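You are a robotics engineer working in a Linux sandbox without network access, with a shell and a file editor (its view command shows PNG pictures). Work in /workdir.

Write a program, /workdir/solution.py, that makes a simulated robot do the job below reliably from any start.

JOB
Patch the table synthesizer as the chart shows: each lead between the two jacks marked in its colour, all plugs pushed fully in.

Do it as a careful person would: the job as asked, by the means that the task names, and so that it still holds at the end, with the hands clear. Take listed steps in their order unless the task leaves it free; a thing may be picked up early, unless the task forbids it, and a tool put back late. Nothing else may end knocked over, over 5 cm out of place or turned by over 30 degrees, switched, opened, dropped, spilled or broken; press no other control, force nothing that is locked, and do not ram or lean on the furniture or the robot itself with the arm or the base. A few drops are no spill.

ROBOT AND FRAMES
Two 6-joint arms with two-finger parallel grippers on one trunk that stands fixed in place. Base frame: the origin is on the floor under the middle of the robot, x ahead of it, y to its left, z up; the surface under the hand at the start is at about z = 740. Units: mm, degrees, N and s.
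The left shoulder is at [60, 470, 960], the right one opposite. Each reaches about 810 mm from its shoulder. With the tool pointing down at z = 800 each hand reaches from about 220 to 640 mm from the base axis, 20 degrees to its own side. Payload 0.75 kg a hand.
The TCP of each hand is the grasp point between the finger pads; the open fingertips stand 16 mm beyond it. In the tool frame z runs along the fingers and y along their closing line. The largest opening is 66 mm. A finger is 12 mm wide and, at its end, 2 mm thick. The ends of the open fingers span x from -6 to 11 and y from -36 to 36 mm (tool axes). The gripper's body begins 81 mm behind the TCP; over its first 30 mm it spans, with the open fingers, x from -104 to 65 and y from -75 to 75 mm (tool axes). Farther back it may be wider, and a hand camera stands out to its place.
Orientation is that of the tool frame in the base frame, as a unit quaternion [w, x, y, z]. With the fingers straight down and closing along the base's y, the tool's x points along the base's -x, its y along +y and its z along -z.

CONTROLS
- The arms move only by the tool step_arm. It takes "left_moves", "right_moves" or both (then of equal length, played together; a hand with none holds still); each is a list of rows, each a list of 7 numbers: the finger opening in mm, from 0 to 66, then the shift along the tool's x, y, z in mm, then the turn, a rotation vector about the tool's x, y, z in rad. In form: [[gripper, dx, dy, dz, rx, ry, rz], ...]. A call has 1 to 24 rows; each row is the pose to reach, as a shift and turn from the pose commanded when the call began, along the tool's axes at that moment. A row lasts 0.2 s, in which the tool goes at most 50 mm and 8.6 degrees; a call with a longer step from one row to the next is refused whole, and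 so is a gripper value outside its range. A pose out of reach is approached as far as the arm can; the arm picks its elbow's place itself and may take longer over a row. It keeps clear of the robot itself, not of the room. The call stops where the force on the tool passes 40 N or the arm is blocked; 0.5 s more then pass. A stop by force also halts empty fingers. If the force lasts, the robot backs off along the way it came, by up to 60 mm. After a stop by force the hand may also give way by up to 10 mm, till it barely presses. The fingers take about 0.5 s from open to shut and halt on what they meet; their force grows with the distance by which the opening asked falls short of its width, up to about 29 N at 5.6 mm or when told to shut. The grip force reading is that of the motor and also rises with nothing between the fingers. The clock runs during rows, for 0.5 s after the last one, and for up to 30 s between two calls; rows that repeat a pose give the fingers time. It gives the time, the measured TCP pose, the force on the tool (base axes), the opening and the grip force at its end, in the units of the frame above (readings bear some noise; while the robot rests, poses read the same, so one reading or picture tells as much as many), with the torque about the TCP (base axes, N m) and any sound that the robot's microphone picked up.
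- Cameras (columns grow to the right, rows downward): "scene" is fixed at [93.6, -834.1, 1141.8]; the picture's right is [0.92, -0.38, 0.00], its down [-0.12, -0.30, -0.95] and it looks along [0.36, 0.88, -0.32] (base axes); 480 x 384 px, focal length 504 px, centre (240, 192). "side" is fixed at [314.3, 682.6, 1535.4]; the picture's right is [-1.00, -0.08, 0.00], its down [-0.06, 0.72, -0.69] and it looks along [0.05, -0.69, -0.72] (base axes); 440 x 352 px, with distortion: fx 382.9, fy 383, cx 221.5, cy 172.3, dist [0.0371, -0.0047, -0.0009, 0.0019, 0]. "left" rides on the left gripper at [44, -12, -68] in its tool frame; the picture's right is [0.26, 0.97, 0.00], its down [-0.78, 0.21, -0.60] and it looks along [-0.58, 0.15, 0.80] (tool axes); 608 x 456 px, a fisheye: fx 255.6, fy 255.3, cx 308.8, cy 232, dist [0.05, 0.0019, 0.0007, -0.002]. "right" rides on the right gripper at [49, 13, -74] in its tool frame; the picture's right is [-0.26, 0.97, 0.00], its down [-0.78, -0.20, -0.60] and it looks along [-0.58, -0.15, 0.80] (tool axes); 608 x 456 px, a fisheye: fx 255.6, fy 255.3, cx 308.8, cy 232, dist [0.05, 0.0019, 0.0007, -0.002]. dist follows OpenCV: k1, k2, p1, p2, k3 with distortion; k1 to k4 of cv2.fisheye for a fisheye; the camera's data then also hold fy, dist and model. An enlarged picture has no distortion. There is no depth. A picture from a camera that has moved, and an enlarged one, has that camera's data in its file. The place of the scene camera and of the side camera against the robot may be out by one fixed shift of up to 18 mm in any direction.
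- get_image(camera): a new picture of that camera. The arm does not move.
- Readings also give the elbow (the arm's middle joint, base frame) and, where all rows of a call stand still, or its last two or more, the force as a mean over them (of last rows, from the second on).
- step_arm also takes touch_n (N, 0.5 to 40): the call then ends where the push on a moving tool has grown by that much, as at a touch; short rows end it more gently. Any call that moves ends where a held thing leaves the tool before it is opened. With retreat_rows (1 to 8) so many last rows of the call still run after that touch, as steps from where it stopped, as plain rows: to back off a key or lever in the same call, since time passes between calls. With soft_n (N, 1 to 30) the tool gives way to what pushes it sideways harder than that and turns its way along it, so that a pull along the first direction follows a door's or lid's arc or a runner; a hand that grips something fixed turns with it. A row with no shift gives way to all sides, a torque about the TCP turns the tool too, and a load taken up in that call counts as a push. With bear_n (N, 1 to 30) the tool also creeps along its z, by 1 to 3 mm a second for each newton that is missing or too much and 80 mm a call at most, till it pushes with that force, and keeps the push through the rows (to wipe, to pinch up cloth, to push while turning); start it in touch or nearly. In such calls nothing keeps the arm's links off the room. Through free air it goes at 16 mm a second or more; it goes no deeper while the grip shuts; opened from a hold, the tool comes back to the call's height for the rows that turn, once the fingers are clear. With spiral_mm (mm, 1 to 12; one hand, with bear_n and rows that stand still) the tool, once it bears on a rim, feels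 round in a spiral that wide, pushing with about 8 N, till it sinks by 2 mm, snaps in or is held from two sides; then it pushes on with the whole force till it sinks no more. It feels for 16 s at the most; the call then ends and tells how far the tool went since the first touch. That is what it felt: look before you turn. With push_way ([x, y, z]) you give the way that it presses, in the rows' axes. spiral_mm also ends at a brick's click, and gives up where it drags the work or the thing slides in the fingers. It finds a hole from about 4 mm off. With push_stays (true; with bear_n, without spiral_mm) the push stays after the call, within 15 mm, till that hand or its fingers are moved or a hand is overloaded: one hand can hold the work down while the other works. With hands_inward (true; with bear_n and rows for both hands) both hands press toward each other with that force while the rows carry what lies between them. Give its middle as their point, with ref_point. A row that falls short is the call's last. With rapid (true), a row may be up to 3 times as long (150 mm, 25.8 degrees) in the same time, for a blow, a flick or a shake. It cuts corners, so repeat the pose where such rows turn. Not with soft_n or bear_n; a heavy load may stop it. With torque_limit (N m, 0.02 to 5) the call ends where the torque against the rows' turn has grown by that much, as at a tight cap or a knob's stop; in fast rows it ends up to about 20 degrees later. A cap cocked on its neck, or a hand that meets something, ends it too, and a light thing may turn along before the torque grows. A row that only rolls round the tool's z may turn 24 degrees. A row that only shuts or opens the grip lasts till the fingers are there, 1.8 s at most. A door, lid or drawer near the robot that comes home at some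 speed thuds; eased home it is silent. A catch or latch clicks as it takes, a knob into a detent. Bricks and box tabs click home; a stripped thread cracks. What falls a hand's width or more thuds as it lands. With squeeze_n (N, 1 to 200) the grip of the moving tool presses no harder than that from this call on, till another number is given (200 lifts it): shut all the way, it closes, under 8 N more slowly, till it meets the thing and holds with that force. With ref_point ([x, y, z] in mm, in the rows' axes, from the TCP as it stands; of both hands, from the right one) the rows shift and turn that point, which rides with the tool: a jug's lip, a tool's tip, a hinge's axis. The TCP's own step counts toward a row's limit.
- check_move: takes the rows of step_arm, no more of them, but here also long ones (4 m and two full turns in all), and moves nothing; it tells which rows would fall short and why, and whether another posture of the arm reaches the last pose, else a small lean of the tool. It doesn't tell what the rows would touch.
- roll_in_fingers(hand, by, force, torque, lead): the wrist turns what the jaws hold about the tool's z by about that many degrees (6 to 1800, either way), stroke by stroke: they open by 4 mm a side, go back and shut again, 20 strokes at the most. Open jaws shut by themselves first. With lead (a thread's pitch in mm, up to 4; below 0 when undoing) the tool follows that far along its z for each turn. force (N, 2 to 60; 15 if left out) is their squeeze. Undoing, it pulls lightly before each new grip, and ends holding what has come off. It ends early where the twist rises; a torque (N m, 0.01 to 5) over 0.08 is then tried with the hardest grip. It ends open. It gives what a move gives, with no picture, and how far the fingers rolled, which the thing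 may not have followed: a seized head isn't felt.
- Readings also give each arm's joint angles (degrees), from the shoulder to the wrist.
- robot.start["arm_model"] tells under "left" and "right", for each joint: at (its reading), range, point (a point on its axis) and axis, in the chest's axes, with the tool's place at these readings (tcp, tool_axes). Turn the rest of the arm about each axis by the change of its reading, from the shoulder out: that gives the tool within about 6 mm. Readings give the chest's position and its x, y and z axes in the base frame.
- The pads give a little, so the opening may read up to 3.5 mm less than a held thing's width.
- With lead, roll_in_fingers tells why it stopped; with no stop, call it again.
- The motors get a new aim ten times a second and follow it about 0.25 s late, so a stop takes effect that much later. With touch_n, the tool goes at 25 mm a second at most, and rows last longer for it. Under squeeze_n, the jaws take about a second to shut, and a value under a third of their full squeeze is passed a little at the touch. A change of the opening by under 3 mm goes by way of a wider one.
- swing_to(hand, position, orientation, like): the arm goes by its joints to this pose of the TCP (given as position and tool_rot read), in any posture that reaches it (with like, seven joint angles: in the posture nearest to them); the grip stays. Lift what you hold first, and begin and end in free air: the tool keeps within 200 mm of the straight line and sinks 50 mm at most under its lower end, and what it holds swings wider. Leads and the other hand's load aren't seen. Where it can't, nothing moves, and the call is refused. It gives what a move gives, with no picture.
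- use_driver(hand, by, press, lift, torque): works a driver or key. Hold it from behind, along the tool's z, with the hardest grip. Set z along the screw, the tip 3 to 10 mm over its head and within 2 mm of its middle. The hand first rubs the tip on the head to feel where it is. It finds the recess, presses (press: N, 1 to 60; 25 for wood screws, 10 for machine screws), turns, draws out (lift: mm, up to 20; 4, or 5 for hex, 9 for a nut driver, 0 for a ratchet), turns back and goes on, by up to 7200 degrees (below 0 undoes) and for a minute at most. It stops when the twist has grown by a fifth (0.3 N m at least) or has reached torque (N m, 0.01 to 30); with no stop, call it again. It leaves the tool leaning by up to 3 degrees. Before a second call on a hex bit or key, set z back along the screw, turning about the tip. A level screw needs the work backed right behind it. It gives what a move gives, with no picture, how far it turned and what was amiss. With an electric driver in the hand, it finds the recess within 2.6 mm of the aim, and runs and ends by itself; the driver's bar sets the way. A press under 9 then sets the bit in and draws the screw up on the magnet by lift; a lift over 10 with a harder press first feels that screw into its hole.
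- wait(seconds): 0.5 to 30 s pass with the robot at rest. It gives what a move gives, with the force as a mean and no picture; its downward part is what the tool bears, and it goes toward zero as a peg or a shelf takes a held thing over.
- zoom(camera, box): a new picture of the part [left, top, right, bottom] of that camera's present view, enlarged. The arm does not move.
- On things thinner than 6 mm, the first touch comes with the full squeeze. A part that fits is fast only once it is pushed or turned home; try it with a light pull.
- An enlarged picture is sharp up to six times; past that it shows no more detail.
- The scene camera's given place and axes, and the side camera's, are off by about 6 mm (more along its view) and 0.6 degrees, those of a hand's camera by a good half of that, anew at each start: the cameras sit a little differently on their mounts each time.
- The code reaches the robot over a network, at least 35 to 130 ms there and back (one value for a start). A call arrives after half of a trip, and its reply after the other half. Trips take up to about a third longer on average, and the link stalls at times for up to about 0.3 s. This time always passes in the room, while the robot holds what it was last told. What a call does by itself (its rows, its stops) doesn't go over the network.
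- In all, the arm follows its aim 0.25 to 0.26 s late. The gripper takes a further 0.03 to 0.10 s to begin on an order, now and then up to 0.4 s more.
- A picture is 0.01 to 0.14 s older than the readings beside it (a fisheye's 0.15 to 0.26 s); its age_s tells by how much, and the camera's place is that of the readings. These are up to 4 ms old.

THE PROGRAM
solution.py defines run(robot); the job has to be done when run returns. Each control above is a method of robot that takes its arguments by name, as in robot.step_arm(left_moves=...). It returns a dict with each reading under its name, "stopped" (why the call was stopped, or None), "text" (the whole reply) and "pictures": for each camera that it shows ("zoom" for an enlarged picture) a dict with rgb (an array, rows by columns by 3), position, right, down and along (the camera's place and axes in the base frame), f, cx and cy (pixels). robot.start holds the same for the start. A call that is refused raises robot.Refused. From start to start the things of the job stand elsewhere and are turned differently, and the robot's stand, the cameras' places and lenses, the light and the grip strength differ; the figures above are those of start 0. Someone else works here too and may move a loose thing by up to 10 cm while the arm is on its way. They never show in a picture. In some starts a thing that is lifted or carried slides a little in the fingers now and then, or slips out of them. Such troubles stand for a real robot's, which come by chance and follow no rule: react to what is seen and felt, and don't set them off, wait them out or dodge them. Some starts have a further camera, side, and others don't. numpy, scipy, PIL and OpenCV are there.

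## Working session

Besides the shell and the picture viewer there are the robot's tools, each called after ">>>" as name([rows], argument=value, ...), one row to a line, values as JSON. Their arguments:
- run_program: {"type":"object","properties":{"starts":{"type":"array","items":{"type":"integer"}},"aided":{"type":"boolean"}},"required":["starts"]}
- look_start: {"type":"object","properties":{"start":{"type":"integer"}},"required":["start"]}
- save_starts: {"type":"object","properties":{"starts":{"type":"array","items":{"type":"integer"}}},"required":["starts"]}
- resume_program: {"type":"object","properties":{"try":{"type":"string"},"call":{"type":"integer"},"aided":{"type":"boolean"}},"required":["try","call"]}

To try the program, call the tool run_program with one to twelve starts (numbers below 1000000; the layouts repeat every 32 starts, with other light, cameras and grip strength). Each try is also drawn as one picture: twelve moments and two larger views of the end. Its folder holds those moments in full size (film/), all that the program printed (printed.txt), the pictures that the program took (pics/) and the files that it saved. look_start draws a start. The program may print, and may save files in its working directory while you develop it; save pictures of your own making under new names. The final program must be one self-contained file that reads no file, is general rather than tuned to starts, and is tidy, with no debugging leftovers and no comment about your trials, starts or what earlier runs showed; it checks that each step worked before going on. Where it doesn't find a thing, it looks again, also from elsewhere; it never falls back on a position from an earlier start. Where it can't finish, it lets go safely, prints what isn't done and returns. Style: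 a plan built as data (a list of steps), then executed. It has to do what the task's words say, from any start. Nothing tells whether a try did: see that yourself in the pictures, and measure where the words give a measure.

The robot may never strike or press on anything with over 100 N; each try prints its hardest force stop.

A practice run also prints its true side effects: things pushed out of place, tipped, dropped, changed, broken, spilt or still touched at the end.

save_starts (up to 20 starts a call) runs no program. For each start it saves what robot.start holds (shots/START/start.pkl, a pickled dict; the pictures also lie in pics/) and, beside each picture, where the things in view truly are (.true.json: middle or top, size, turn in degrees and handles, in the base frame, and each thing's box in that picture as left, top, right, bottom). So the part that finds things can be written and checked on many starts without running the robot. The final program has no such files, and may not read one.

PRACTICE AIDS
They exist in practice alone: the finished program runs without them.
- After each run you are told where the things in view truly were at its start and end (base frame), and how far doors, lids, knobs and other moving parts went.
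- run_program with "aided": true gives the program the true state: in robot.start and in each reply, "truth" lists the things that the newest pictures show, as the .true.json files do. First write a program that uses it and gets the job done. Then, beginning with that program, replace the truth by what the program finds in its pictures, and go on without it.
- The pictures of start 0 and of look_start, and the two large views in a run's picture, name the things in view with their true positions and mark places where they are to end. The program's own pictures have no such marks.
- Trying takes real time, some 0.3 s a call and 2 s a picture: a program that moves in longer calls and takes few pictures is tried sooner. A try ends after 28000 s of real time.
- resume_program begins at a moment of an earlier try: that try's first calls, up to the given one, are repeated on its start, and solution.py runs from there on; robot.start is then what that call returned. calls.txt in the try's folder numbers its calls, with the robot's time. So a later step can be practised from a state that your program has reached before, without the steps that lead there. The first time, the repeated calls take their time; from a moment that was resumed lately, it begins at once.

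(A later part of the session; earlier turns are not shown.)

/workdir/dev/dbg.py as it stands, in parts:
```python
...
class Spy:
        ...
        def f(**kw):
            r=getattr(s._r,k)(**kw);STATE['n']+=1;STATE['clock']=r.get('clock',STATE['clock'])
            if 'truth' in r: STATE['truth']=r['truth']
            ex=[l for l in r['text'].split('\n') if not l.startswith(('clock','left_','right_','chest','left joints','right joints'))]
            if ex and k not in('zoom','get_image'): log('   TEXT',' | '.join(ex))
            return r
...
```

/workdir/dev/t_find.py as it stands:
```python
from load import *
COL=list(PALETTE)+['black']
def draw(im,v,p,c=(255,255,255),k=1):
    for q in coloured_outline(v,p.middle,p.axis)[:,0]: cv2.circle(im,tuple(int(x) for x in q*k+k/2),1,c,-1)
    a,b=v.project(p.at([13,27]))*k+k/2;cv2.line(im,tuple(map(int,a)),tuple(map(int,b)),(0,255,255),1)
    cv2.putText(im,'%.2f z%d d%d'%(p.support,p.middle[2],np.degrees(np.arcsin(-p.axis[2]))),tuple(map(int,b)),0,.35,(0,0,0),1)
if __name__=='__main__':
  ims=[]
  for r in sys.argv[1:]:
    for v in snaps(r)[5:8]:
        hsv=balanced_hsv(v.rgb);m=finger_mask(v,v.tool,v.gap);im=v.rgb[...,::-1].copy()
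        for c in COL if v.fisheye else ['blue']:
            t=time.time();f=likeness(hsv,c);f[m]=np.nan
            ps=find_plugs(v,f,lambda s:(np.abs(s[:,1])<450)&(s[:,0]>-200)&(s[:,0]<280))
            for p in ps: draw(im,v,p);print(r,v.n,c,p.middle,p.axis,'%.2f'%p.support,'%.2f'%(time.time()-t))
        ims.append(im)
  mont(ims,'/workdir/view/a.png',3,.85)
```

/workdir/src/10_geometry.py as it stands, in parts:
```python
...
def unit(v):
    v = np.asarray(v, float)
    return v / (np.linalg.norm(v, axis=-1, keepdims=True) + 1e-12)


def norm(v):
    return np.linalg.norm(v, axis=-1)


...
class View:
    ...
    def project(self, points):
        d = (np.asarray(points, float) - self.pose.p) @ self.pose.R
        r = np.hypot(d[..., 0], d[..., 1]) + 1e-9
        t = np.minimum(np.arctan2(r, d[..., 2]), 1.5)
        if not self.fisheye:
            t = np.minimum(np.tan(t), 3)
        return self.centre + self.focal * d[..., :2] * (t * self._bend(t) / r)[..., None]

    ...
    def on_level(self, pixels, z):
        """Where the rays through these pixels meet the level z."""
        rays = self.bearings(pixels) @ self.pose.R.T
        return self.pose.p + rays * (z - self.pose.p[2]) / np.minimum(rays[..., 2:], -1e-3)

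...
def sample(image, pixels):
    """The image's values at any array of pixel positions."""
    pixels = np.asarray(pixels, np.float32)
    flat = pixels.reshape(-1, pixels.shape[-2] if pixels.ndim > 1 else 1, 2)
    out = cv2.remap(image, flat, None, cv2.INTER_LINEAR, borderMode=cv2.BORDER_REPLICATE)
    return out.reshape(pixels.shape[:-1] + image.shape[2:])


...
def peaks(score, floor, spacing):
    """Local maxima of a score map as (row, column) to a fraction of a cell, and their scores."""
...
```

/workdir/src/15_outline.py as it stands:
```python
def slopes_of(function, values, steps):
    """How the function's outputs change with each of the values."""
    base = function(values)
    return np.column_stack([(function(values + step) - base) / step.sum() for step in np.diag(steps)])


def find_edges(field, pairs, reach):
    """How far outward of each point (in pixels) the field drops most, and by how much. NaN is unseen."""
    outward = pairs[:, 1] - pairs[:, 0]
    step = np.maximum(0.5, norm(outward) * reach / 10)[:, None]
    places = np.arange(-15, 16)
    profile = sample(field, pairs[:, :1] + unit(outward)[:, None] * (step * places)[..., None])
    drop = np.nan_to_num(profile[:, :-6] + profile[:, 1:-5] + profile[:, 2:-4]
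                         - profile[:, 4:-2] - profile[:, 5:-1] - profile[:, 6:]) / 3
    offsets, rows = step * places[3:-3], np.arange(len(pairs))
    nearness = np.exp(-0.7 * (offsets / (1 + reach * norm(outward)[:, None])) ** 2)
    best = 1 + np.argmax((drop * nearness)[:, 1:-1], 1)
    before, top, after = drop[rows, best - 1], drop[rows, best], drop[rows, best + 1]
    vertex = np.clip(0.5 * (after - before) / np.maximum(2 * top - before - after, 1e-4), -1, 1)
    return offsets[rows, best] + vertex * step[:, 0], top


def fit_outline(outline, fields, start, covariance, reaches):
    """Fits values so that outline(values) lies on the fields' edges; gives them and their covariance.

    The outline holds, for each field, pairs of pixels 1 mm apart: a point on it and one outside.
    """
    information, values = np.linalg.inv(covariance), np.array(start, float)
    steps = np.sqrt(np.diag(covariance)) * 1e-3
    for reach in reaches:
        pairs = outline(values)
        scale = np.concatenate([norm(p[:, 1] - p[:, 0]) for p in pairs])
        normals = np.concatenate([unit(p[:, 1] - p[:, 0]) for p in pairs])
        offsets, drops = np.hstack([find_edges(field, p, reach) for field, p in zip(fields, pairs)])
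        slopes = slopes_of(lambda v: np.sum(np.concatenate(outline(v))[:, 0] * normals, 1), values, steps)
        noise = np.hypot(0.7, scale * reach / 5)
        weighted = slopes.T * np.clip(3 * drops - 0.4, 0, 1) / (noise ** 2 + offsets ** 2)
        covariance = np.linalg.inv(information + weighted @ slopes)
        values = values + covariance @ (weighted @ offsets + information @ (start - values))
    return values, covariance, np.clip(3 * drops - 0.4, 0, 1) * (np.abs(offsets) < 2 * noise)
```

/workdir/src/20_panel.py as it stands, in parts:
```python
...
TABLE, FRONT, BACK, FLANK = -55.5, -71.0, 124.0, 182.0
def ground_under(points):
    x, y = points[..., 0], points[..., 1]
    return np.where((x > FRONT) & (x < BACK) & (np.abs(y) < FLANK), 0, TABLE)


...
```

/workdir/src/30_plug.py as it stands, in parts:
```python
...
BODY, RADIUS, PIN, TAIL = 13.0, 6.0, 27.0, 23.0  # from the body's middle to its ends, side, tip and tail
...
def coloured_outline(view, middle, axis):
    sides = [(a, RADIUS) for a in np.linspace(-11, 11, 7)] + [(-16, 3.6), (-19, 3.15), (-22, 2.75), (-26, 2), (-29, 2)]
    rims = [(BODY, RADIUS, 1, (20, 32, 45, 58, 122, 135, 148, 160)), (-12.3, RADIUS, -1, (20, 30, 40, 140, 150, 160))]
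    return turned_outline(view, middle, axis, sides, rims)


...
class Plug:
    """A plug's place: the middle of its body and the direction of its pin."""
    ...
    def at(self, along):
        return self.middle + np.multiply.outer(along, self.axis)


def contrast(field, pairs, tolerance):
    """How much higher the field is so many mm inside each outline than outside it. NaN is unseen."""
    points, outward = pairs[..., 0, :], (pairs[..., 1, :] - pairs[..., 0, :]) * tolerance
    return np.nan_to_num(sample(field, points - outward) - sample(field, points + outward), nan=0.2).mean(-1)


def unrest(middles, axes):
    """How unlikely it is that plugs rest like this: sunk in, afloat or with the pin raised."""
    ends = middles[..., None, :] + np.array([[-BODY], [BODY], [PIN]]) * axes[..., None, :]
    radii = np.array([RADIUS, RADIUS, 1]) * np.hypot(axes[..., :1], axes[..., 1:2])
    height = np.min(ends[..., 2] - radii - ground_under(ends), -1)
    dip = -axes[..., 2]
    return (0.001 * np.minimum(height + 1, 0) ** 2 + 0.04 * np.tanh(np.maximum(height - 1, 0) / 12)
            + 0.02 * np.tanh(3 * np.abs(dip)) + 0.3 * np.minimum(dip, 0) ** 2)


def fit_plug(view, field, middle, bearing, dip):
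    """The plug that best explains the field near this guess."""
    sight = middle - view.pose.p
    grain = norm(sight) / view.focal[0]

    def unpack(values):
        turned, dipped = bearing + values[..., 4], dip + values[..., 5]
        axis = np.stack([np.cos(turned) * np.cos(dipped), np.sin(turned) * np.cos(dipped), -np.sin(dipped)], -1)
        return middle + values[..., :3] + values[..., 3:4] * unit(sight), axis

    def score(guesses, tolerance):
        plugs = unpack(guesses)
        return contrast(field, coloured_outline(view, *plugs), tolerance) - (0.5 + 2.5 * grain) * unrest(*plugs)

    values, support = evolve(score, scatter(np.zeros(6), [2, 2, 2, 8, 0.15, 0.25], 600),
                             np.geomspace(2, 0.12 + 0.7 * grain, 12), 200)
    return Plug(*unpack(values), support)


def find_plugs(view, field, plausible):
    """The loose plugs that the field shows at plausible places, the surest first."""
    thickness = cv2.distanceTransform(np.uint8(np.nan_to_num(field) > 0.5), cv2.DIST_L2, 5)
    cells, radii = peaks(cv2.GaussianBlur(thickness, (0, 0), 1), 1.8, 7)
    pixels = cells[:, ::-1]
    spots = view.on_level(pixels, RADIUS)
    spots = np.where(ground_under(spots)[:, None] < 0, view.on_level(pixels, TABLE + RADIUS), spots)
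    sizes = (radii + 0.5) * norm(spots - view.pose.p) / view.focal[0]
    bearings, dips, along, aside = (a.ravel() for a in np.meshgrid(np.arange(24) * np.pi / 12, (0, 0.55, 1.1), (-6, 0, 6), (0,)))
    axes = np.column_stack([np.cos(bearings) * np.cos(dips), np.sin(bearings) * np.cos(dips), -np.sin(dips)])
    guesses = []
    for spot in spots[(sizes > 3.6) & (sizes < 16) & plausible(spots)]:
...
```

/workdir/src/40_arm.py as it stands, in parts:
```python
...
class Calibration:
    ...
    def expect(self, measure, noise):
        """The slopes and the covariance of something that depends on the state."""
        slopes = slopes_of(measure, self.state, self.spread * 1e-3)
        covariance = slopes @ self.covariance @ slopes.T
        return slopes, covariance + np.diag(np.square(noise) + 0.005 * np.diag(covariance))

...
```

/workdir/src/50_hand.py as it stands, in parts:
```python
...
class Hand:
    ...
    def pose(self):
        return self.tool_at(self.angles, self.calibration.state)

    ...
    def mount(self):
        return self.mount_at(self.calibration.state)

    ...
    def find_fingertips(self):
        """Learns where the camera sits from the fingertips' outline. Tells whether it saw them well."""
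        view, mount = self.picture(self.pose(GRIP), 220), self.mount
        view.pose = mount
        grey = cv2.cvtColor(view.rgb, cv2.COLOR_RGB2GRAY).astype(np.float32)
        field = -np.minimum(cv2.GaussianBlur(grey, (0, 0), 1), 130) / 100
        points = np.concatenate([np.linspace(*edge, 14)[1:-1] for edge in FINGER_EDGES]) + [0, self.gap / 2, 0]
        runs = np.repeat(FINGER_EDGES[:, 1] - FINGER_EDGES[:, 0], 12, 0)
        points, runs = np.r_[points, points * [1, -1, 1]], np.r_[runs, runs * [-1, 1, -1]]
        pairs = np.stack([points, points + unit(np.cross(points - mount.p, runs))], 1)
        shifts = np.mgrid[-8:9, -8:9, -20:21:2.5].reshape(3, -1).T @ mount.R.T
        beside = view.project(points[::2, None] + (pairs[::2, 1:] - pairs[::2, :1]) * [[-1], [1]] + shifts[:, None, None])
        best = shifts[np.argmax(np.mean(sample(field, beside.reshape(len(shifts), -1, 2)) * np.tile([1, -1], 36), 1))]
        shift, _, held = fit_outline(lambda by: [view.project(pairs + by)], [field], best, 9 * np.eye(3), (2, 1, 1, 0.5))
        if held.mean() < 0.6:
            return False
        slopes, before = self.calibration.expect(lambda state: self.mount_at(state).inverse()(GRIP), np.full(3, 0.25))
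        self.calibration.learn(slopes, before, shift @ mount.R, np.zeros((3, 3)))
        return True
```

View /workdir/view/a.png

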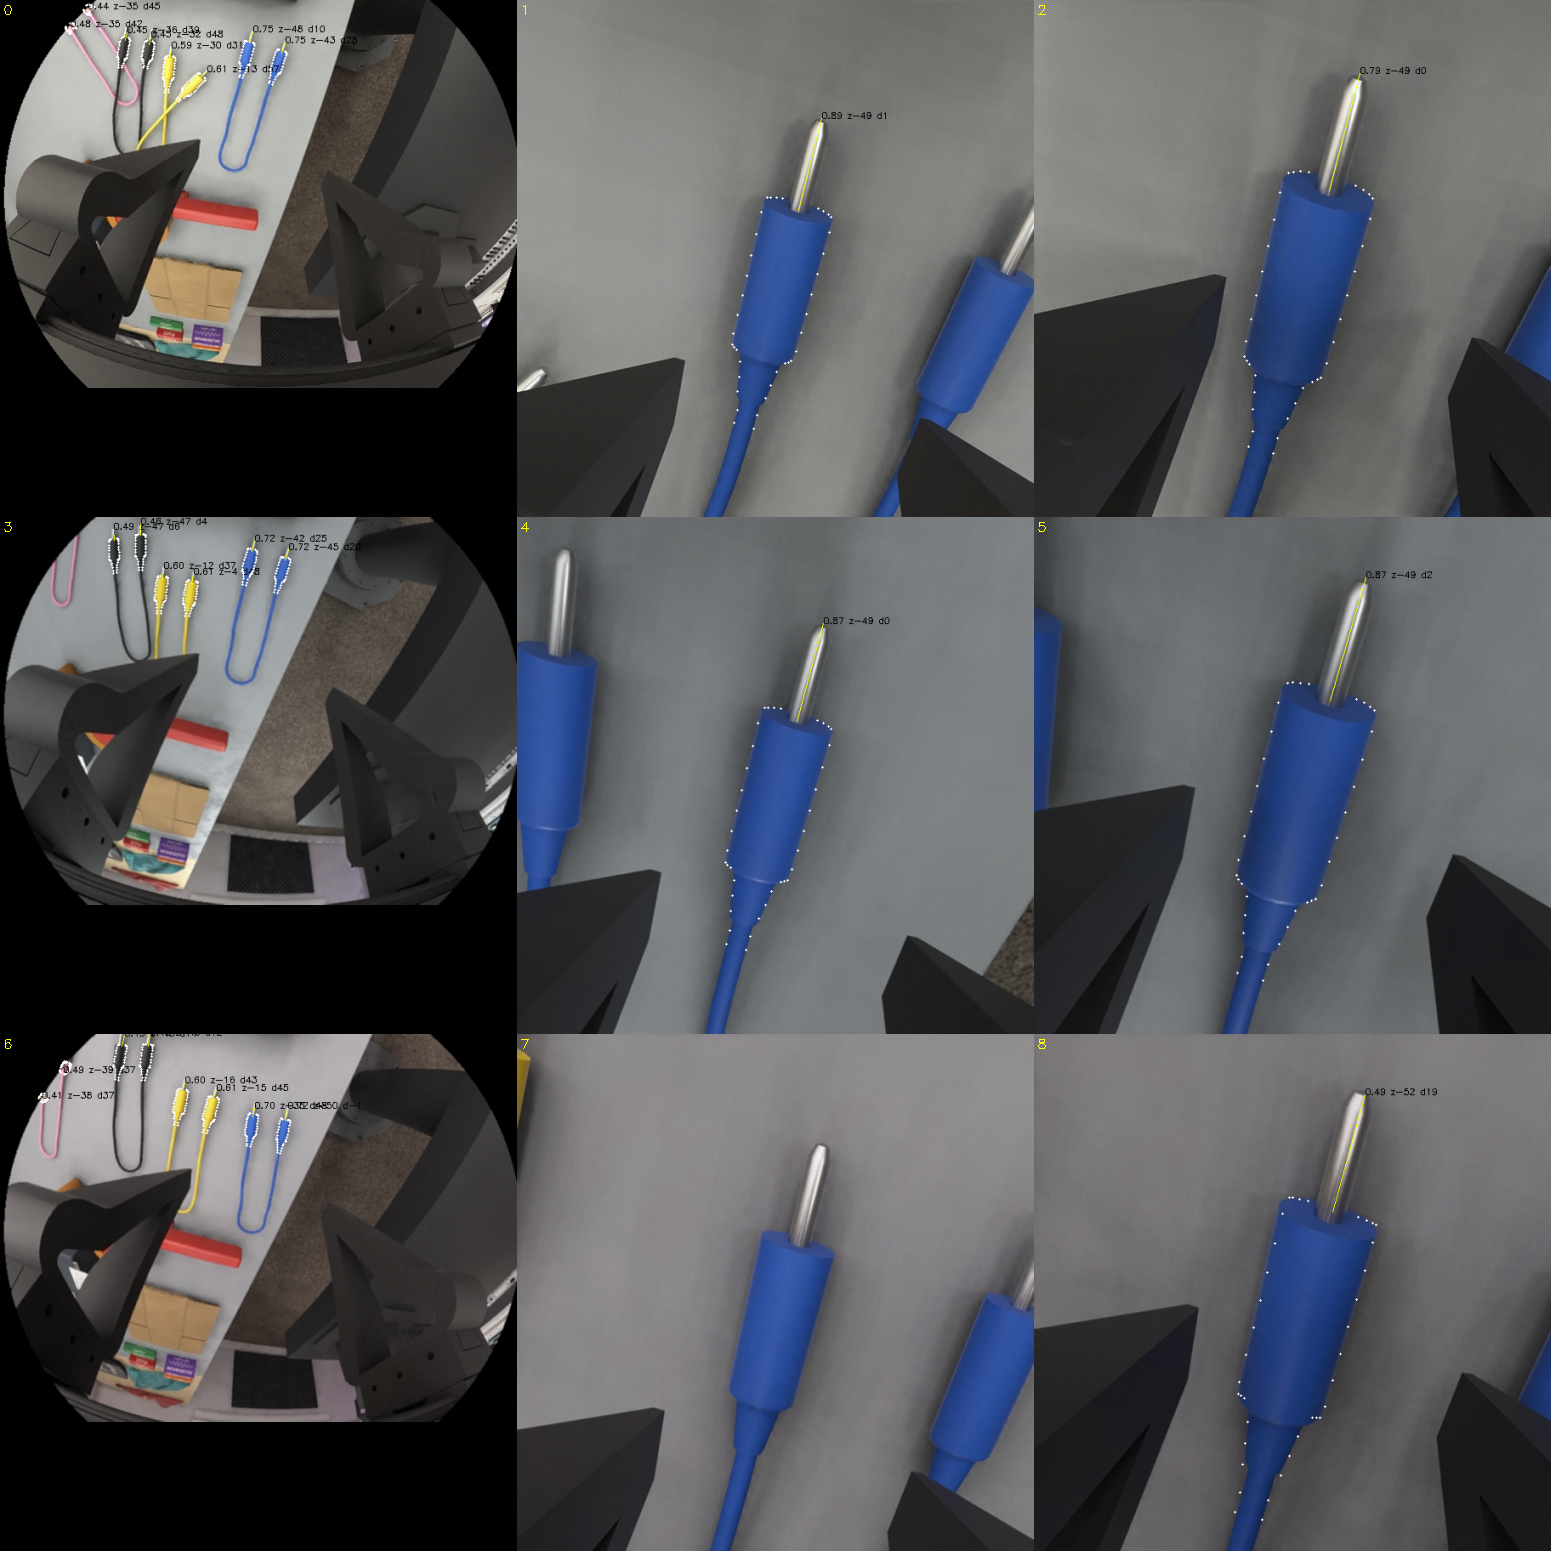

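```bash
cd /workdir && python3 - <<'E'
open('src/15_outline.py','w').write('''def slopes_of(function, values, steps):
    """How the function's outputs change with each of the values."""
    base = function(values)
    return np.stack([(function(values + step) - base) / step.sum() for step in np.diag(steps)], -1)


def contrast(field, pairs, tolerance):
    """How much higher the field is so many mm inside each outline than outside it. NaN is unseen.

    An outline is made of pairs of pixels: a point on it and one that lies 1 mm outside.
    """
    points, outward = pairs[..., 0, :], (pairs[..., 1, :] - pairs[..., 0, :]) * tolerance
    return np.nan_to_num(sample(field, points - outward) - sample(field, points + outward), nan=0.2).mean(-1)


def find_edges(field, pairs, reach):
    """How far outward of each point (in pixels) the field drops most, and by how much."""
    shape, pairs = pairs.shape[:-2], pairs.reshape(-1, 2, 2)
    outward = pairs[:, 1] - pairs[:, 0]
    step = np.maximum(0.5, norm(outward) * reach / 10)[:, None]
    places = np.arange(-15, 16)
    profile = sample(field, pairs[:, :1] + unit(outward)[:, None] * (step * places)[..., None])
    drop = np.nan_to_num(profile[:, :-6] + profile[:, 1:-5] + profile[:, 2:-4]
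                         - profile[:, 4:-2] - profile[:, 5:-1] - profile[:, 6:]) / 3
    offsets, rows = step * places[3:-3], np.arange(len(pairs))
    nearness = np.exp(-0.7 * (offsets / (1 + reach * norm(outward)[:, None])) ** 2)
    best = 1 + np.argmax((drop * nearness)[:, 1:-1], 1)
    before, top, after = drop[rows, best - 1], drop[rows, best], drop[rows, best + 1]
    vertex = np.clip(0.5 * (after - before) / np.maximum(2 * top - before - after, 1e-4), -1, 1)
    return (offsets[rows, best] + vertex * step[:, 0]).reshape(shape), top.reshape(shape)


def fit_outline(outline, field, starts, spread, reaches):
    """From each start, fits values so that outline(values) lies on the field's edges."""
    information, values = np.diag(1 / np.square(spread)), starts
    for reach in reaches:
        pairs = outline(values)
        outward = pairs[..., 1, :] - pairs[..., 0, :]
        offsets, drops = find_edges(field, pairs, reach)
        slopes = slopes_of(lambda v: np.sum(outline(v)[..., 0, :] * unit(outward), -1), values, np.multiply(spread, 1e-3))
        weights = np.clip(3 * drops - 0.4, 0, 1) / (0.5 + (norm(outward) * reach / 5) ** 2 + offsets ** 2)
        weighted = np.swapaxes(slopes * weights[..., None], -1, -2)
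        pull = weighted @ offsets[..., None] + information @ (starts - values)[..., None]
        values = values + np.linalg.solve(information + weighted @ slopes, pull)[..., 0]
    return values


''')
p='src/30_plug.py';s=open(p).read()
s=s[:s.index('def contrast')]+'''def unrest(middles, axes):
    """How unlikely it is that plugs rest like this: sunk in, afloat or with the pin raised."""
    ends = middles[..., None, :] + np.array([[-BODY], [BODY], [PIN]]) * axes[..., None, :]
    radii = np.array([RADIUS, RADIUS, 1]) * np.hypot(axes[..., :1], axes[..., 1:2])
    height = np.min(ends[..., 2] - radii - ground_under(ends), -1)
    return 0.06 * np.tanh(np.abs(height) / 20) + 0.2 * np.maximum(axes[..., 2], 0) ** 2


def plug_of(values):
    """The middle and the axis of plugs given as x, y, z, bearing and dip."""
    bearing, dip = values[..., 3], values[..., 4]
    return values[..., :3], np.stack([np.cos(bearing) * np.cos(dip), np.sin(bearing) * np.cos(dip), -np.sin(dip)], -1)


def spot_plugs(view, field, plausible):
    """For each thick spot of the field at a plausible place, the likeliest first: guesses at a plug there."""
    thickness = cv2.distanceTransform(np.uint8(np.nan_to_num(field) > 0.5), cv2.DIST_L2, 5)
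    cells, radii = peaks(cv2.GaussianBlur(thickness, (0, 0), 1), 1.8, 7)
    spots = view.on_level(cells[:, ::-1], RADIUS)
    spots = np.where(ground_under(spots)[:, None] < 0, view.on_level(cells[:, ::-1], TABLE + RADIUS), spots)
    sizes = (radii + 0.5) * norm(spots - view.pose.p) / view.focal[0]
    dips, bearings, along = np.meshgrid((0, 0.4, 0.8, 1.2), np.arange(24) * np.pi / 12, (-7, 0, 7), indexing="ij")
    found = []
    for index in np.argsort(np.abs(sizes - 6.5)):
        spot, sight = spots[index], spots[index] - view.pose.p
        if not (3.8 < sizes[index] < 15 and plausible(spot)) or any(norm(spot - other[1]) < 8 for other in found):
            continue
        guesses = np.stack(np.broadcast_arrays(*spot, bearings, dips), -1)
        guesses[..., :3] += along[..., None] * plug_of(guesses)[1] + 18 * dips[..., None] * sight / sight[2]
        guesses = guesses.reshape(4, 72, 5)
        scores = contrast(field, coloured_outline(view, *plug_of(guesses)), 2.5)
        ahead = np.cos(guesses[..., 3] - guesses[0, np.argmax(scores.max(0)), 3]) > 0
        best = [guesses[range(4), np.argmax(scores + 9 * half, 1)] for half in (ahead, ~ahead)]
        found.append((scores.max(), spot, np.concatenate(best)))
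        if len(found) == 25:
            break
    return [(spot, guesses) for score, spot, guesses in sorted(found, key=lambda f: -f[0]) if score > 0.38]


def find_plugs(view, field, plausible):
    """The loose plugs that the field of an enlarged picture shows, the surest first."""
    def outline(values):
        return coloured_outline(view, *plug_of(values))

    starts = [guesses for _, guesses in spot_plugs(view, field, plausible)[:5]]
    if not starts:
        return []
    values = fit_outline(outline, field, np.concatenate(starts), [20, 20, 20, 0.4, 0.25], (5, 4, 3, 2, 1.5, 1, 0.7, 0.5))
    supports = contrast(field, outline(values), 0.35) - unrest(*plug_of(values))
    plugs = []
    for index in np.argsort(-supports):
        middle, axis = plug_of(values[index])
        apart = [norm(np.cross(plug.at([-8, 0, 8]) - middle, unit(middle - view.pose.p))).min() > 8 for plug in plugs]
        if supports[index] > 0.4 and all(apart):
            plugs.append(Plug(middle, axis, supports[index]))
    return plugs


'''
open(p,'w').write(s)
p='src/50_hand.py';s=open(p).read()
a=s.index('        shifts = np.mgrid[-8:9');b=s.index('        slopes, before = self.calibration.expect(lambda state: self.mount_at')
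s=s[:a]+'''        shifts = np.mgrid[-8:9:1.3, -8:9:1.3, -21:22:3].reshape(3, -1).T @ mount.R.T
        best = shifts[np.argmax(contrast(field, view.project(pairs[::2] + shifts[:, None, None]), 1.2))]
        shift = fit_outline(lambda by: view.project(pairs + by), field, best, [3, 3, 3], (2, 1, 1, 0.5))
        self.seen = contrast(field, view.project(pairs + shift), 0.4)
        if self.seen < 0.3:
            return False
'''+s[b:]
open(p,'w').write(s)
E
cd dev && sed -i 's/\[5:8\]/[6:8]/; s/lambda s:.*280))/lambda s:True)/' t_find.py && python3 t_find.py 010_start14 010_start2 010_start29 010_start19
```

```text
010_start14 15 blue [-38.07 252.07 -49.73] [ 0.01 -1.   -0.01] 0.98 0.06
010_start14 15 blue [-75.53 252.48 -49.49] [-0.05 -1.   -0.  ] 0.80 0.06
010_start14 17 blue [-38.66 252.23 -50.06] [ 0.   -1.   -0.02] 0.98 0.03
010_start2 15 blue [-73.49 244.05 -49.34] [ 0.02 -1.    0.  ] 0.98 0.04
010_start2 17 blue [-74.27 244.19 -49.99] [ 0.02 -1.   -0.01] 0.97 0.03
010_start29 15 blue [-54.23 298.02 -49.49] [ 0.1  -1.    0.01] 0.98 0.05
010_start29 15 blue [-91.83 294.39 -48.91] [ 0.1  -0.99  0.04] 0.71 0.05
010_start29 17 blue [-54.34 298.07 -49.84] [ 0.09 -1.   -0.01] 0.99 0.03
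010_start19 15 blue [-30.15 275.61 -50.21] [ 0.05 -1.   -0.  ] 0.97 0.06
010_start19 15 blue [-67.85 273.59 -49.84] [ 0.05 -1.    0.01] 0.74 0.06
010_start19 17 blue [-30.85 275.46 -50.58] [ 0.04 -1.   -0.02] 0.98 0.04
```

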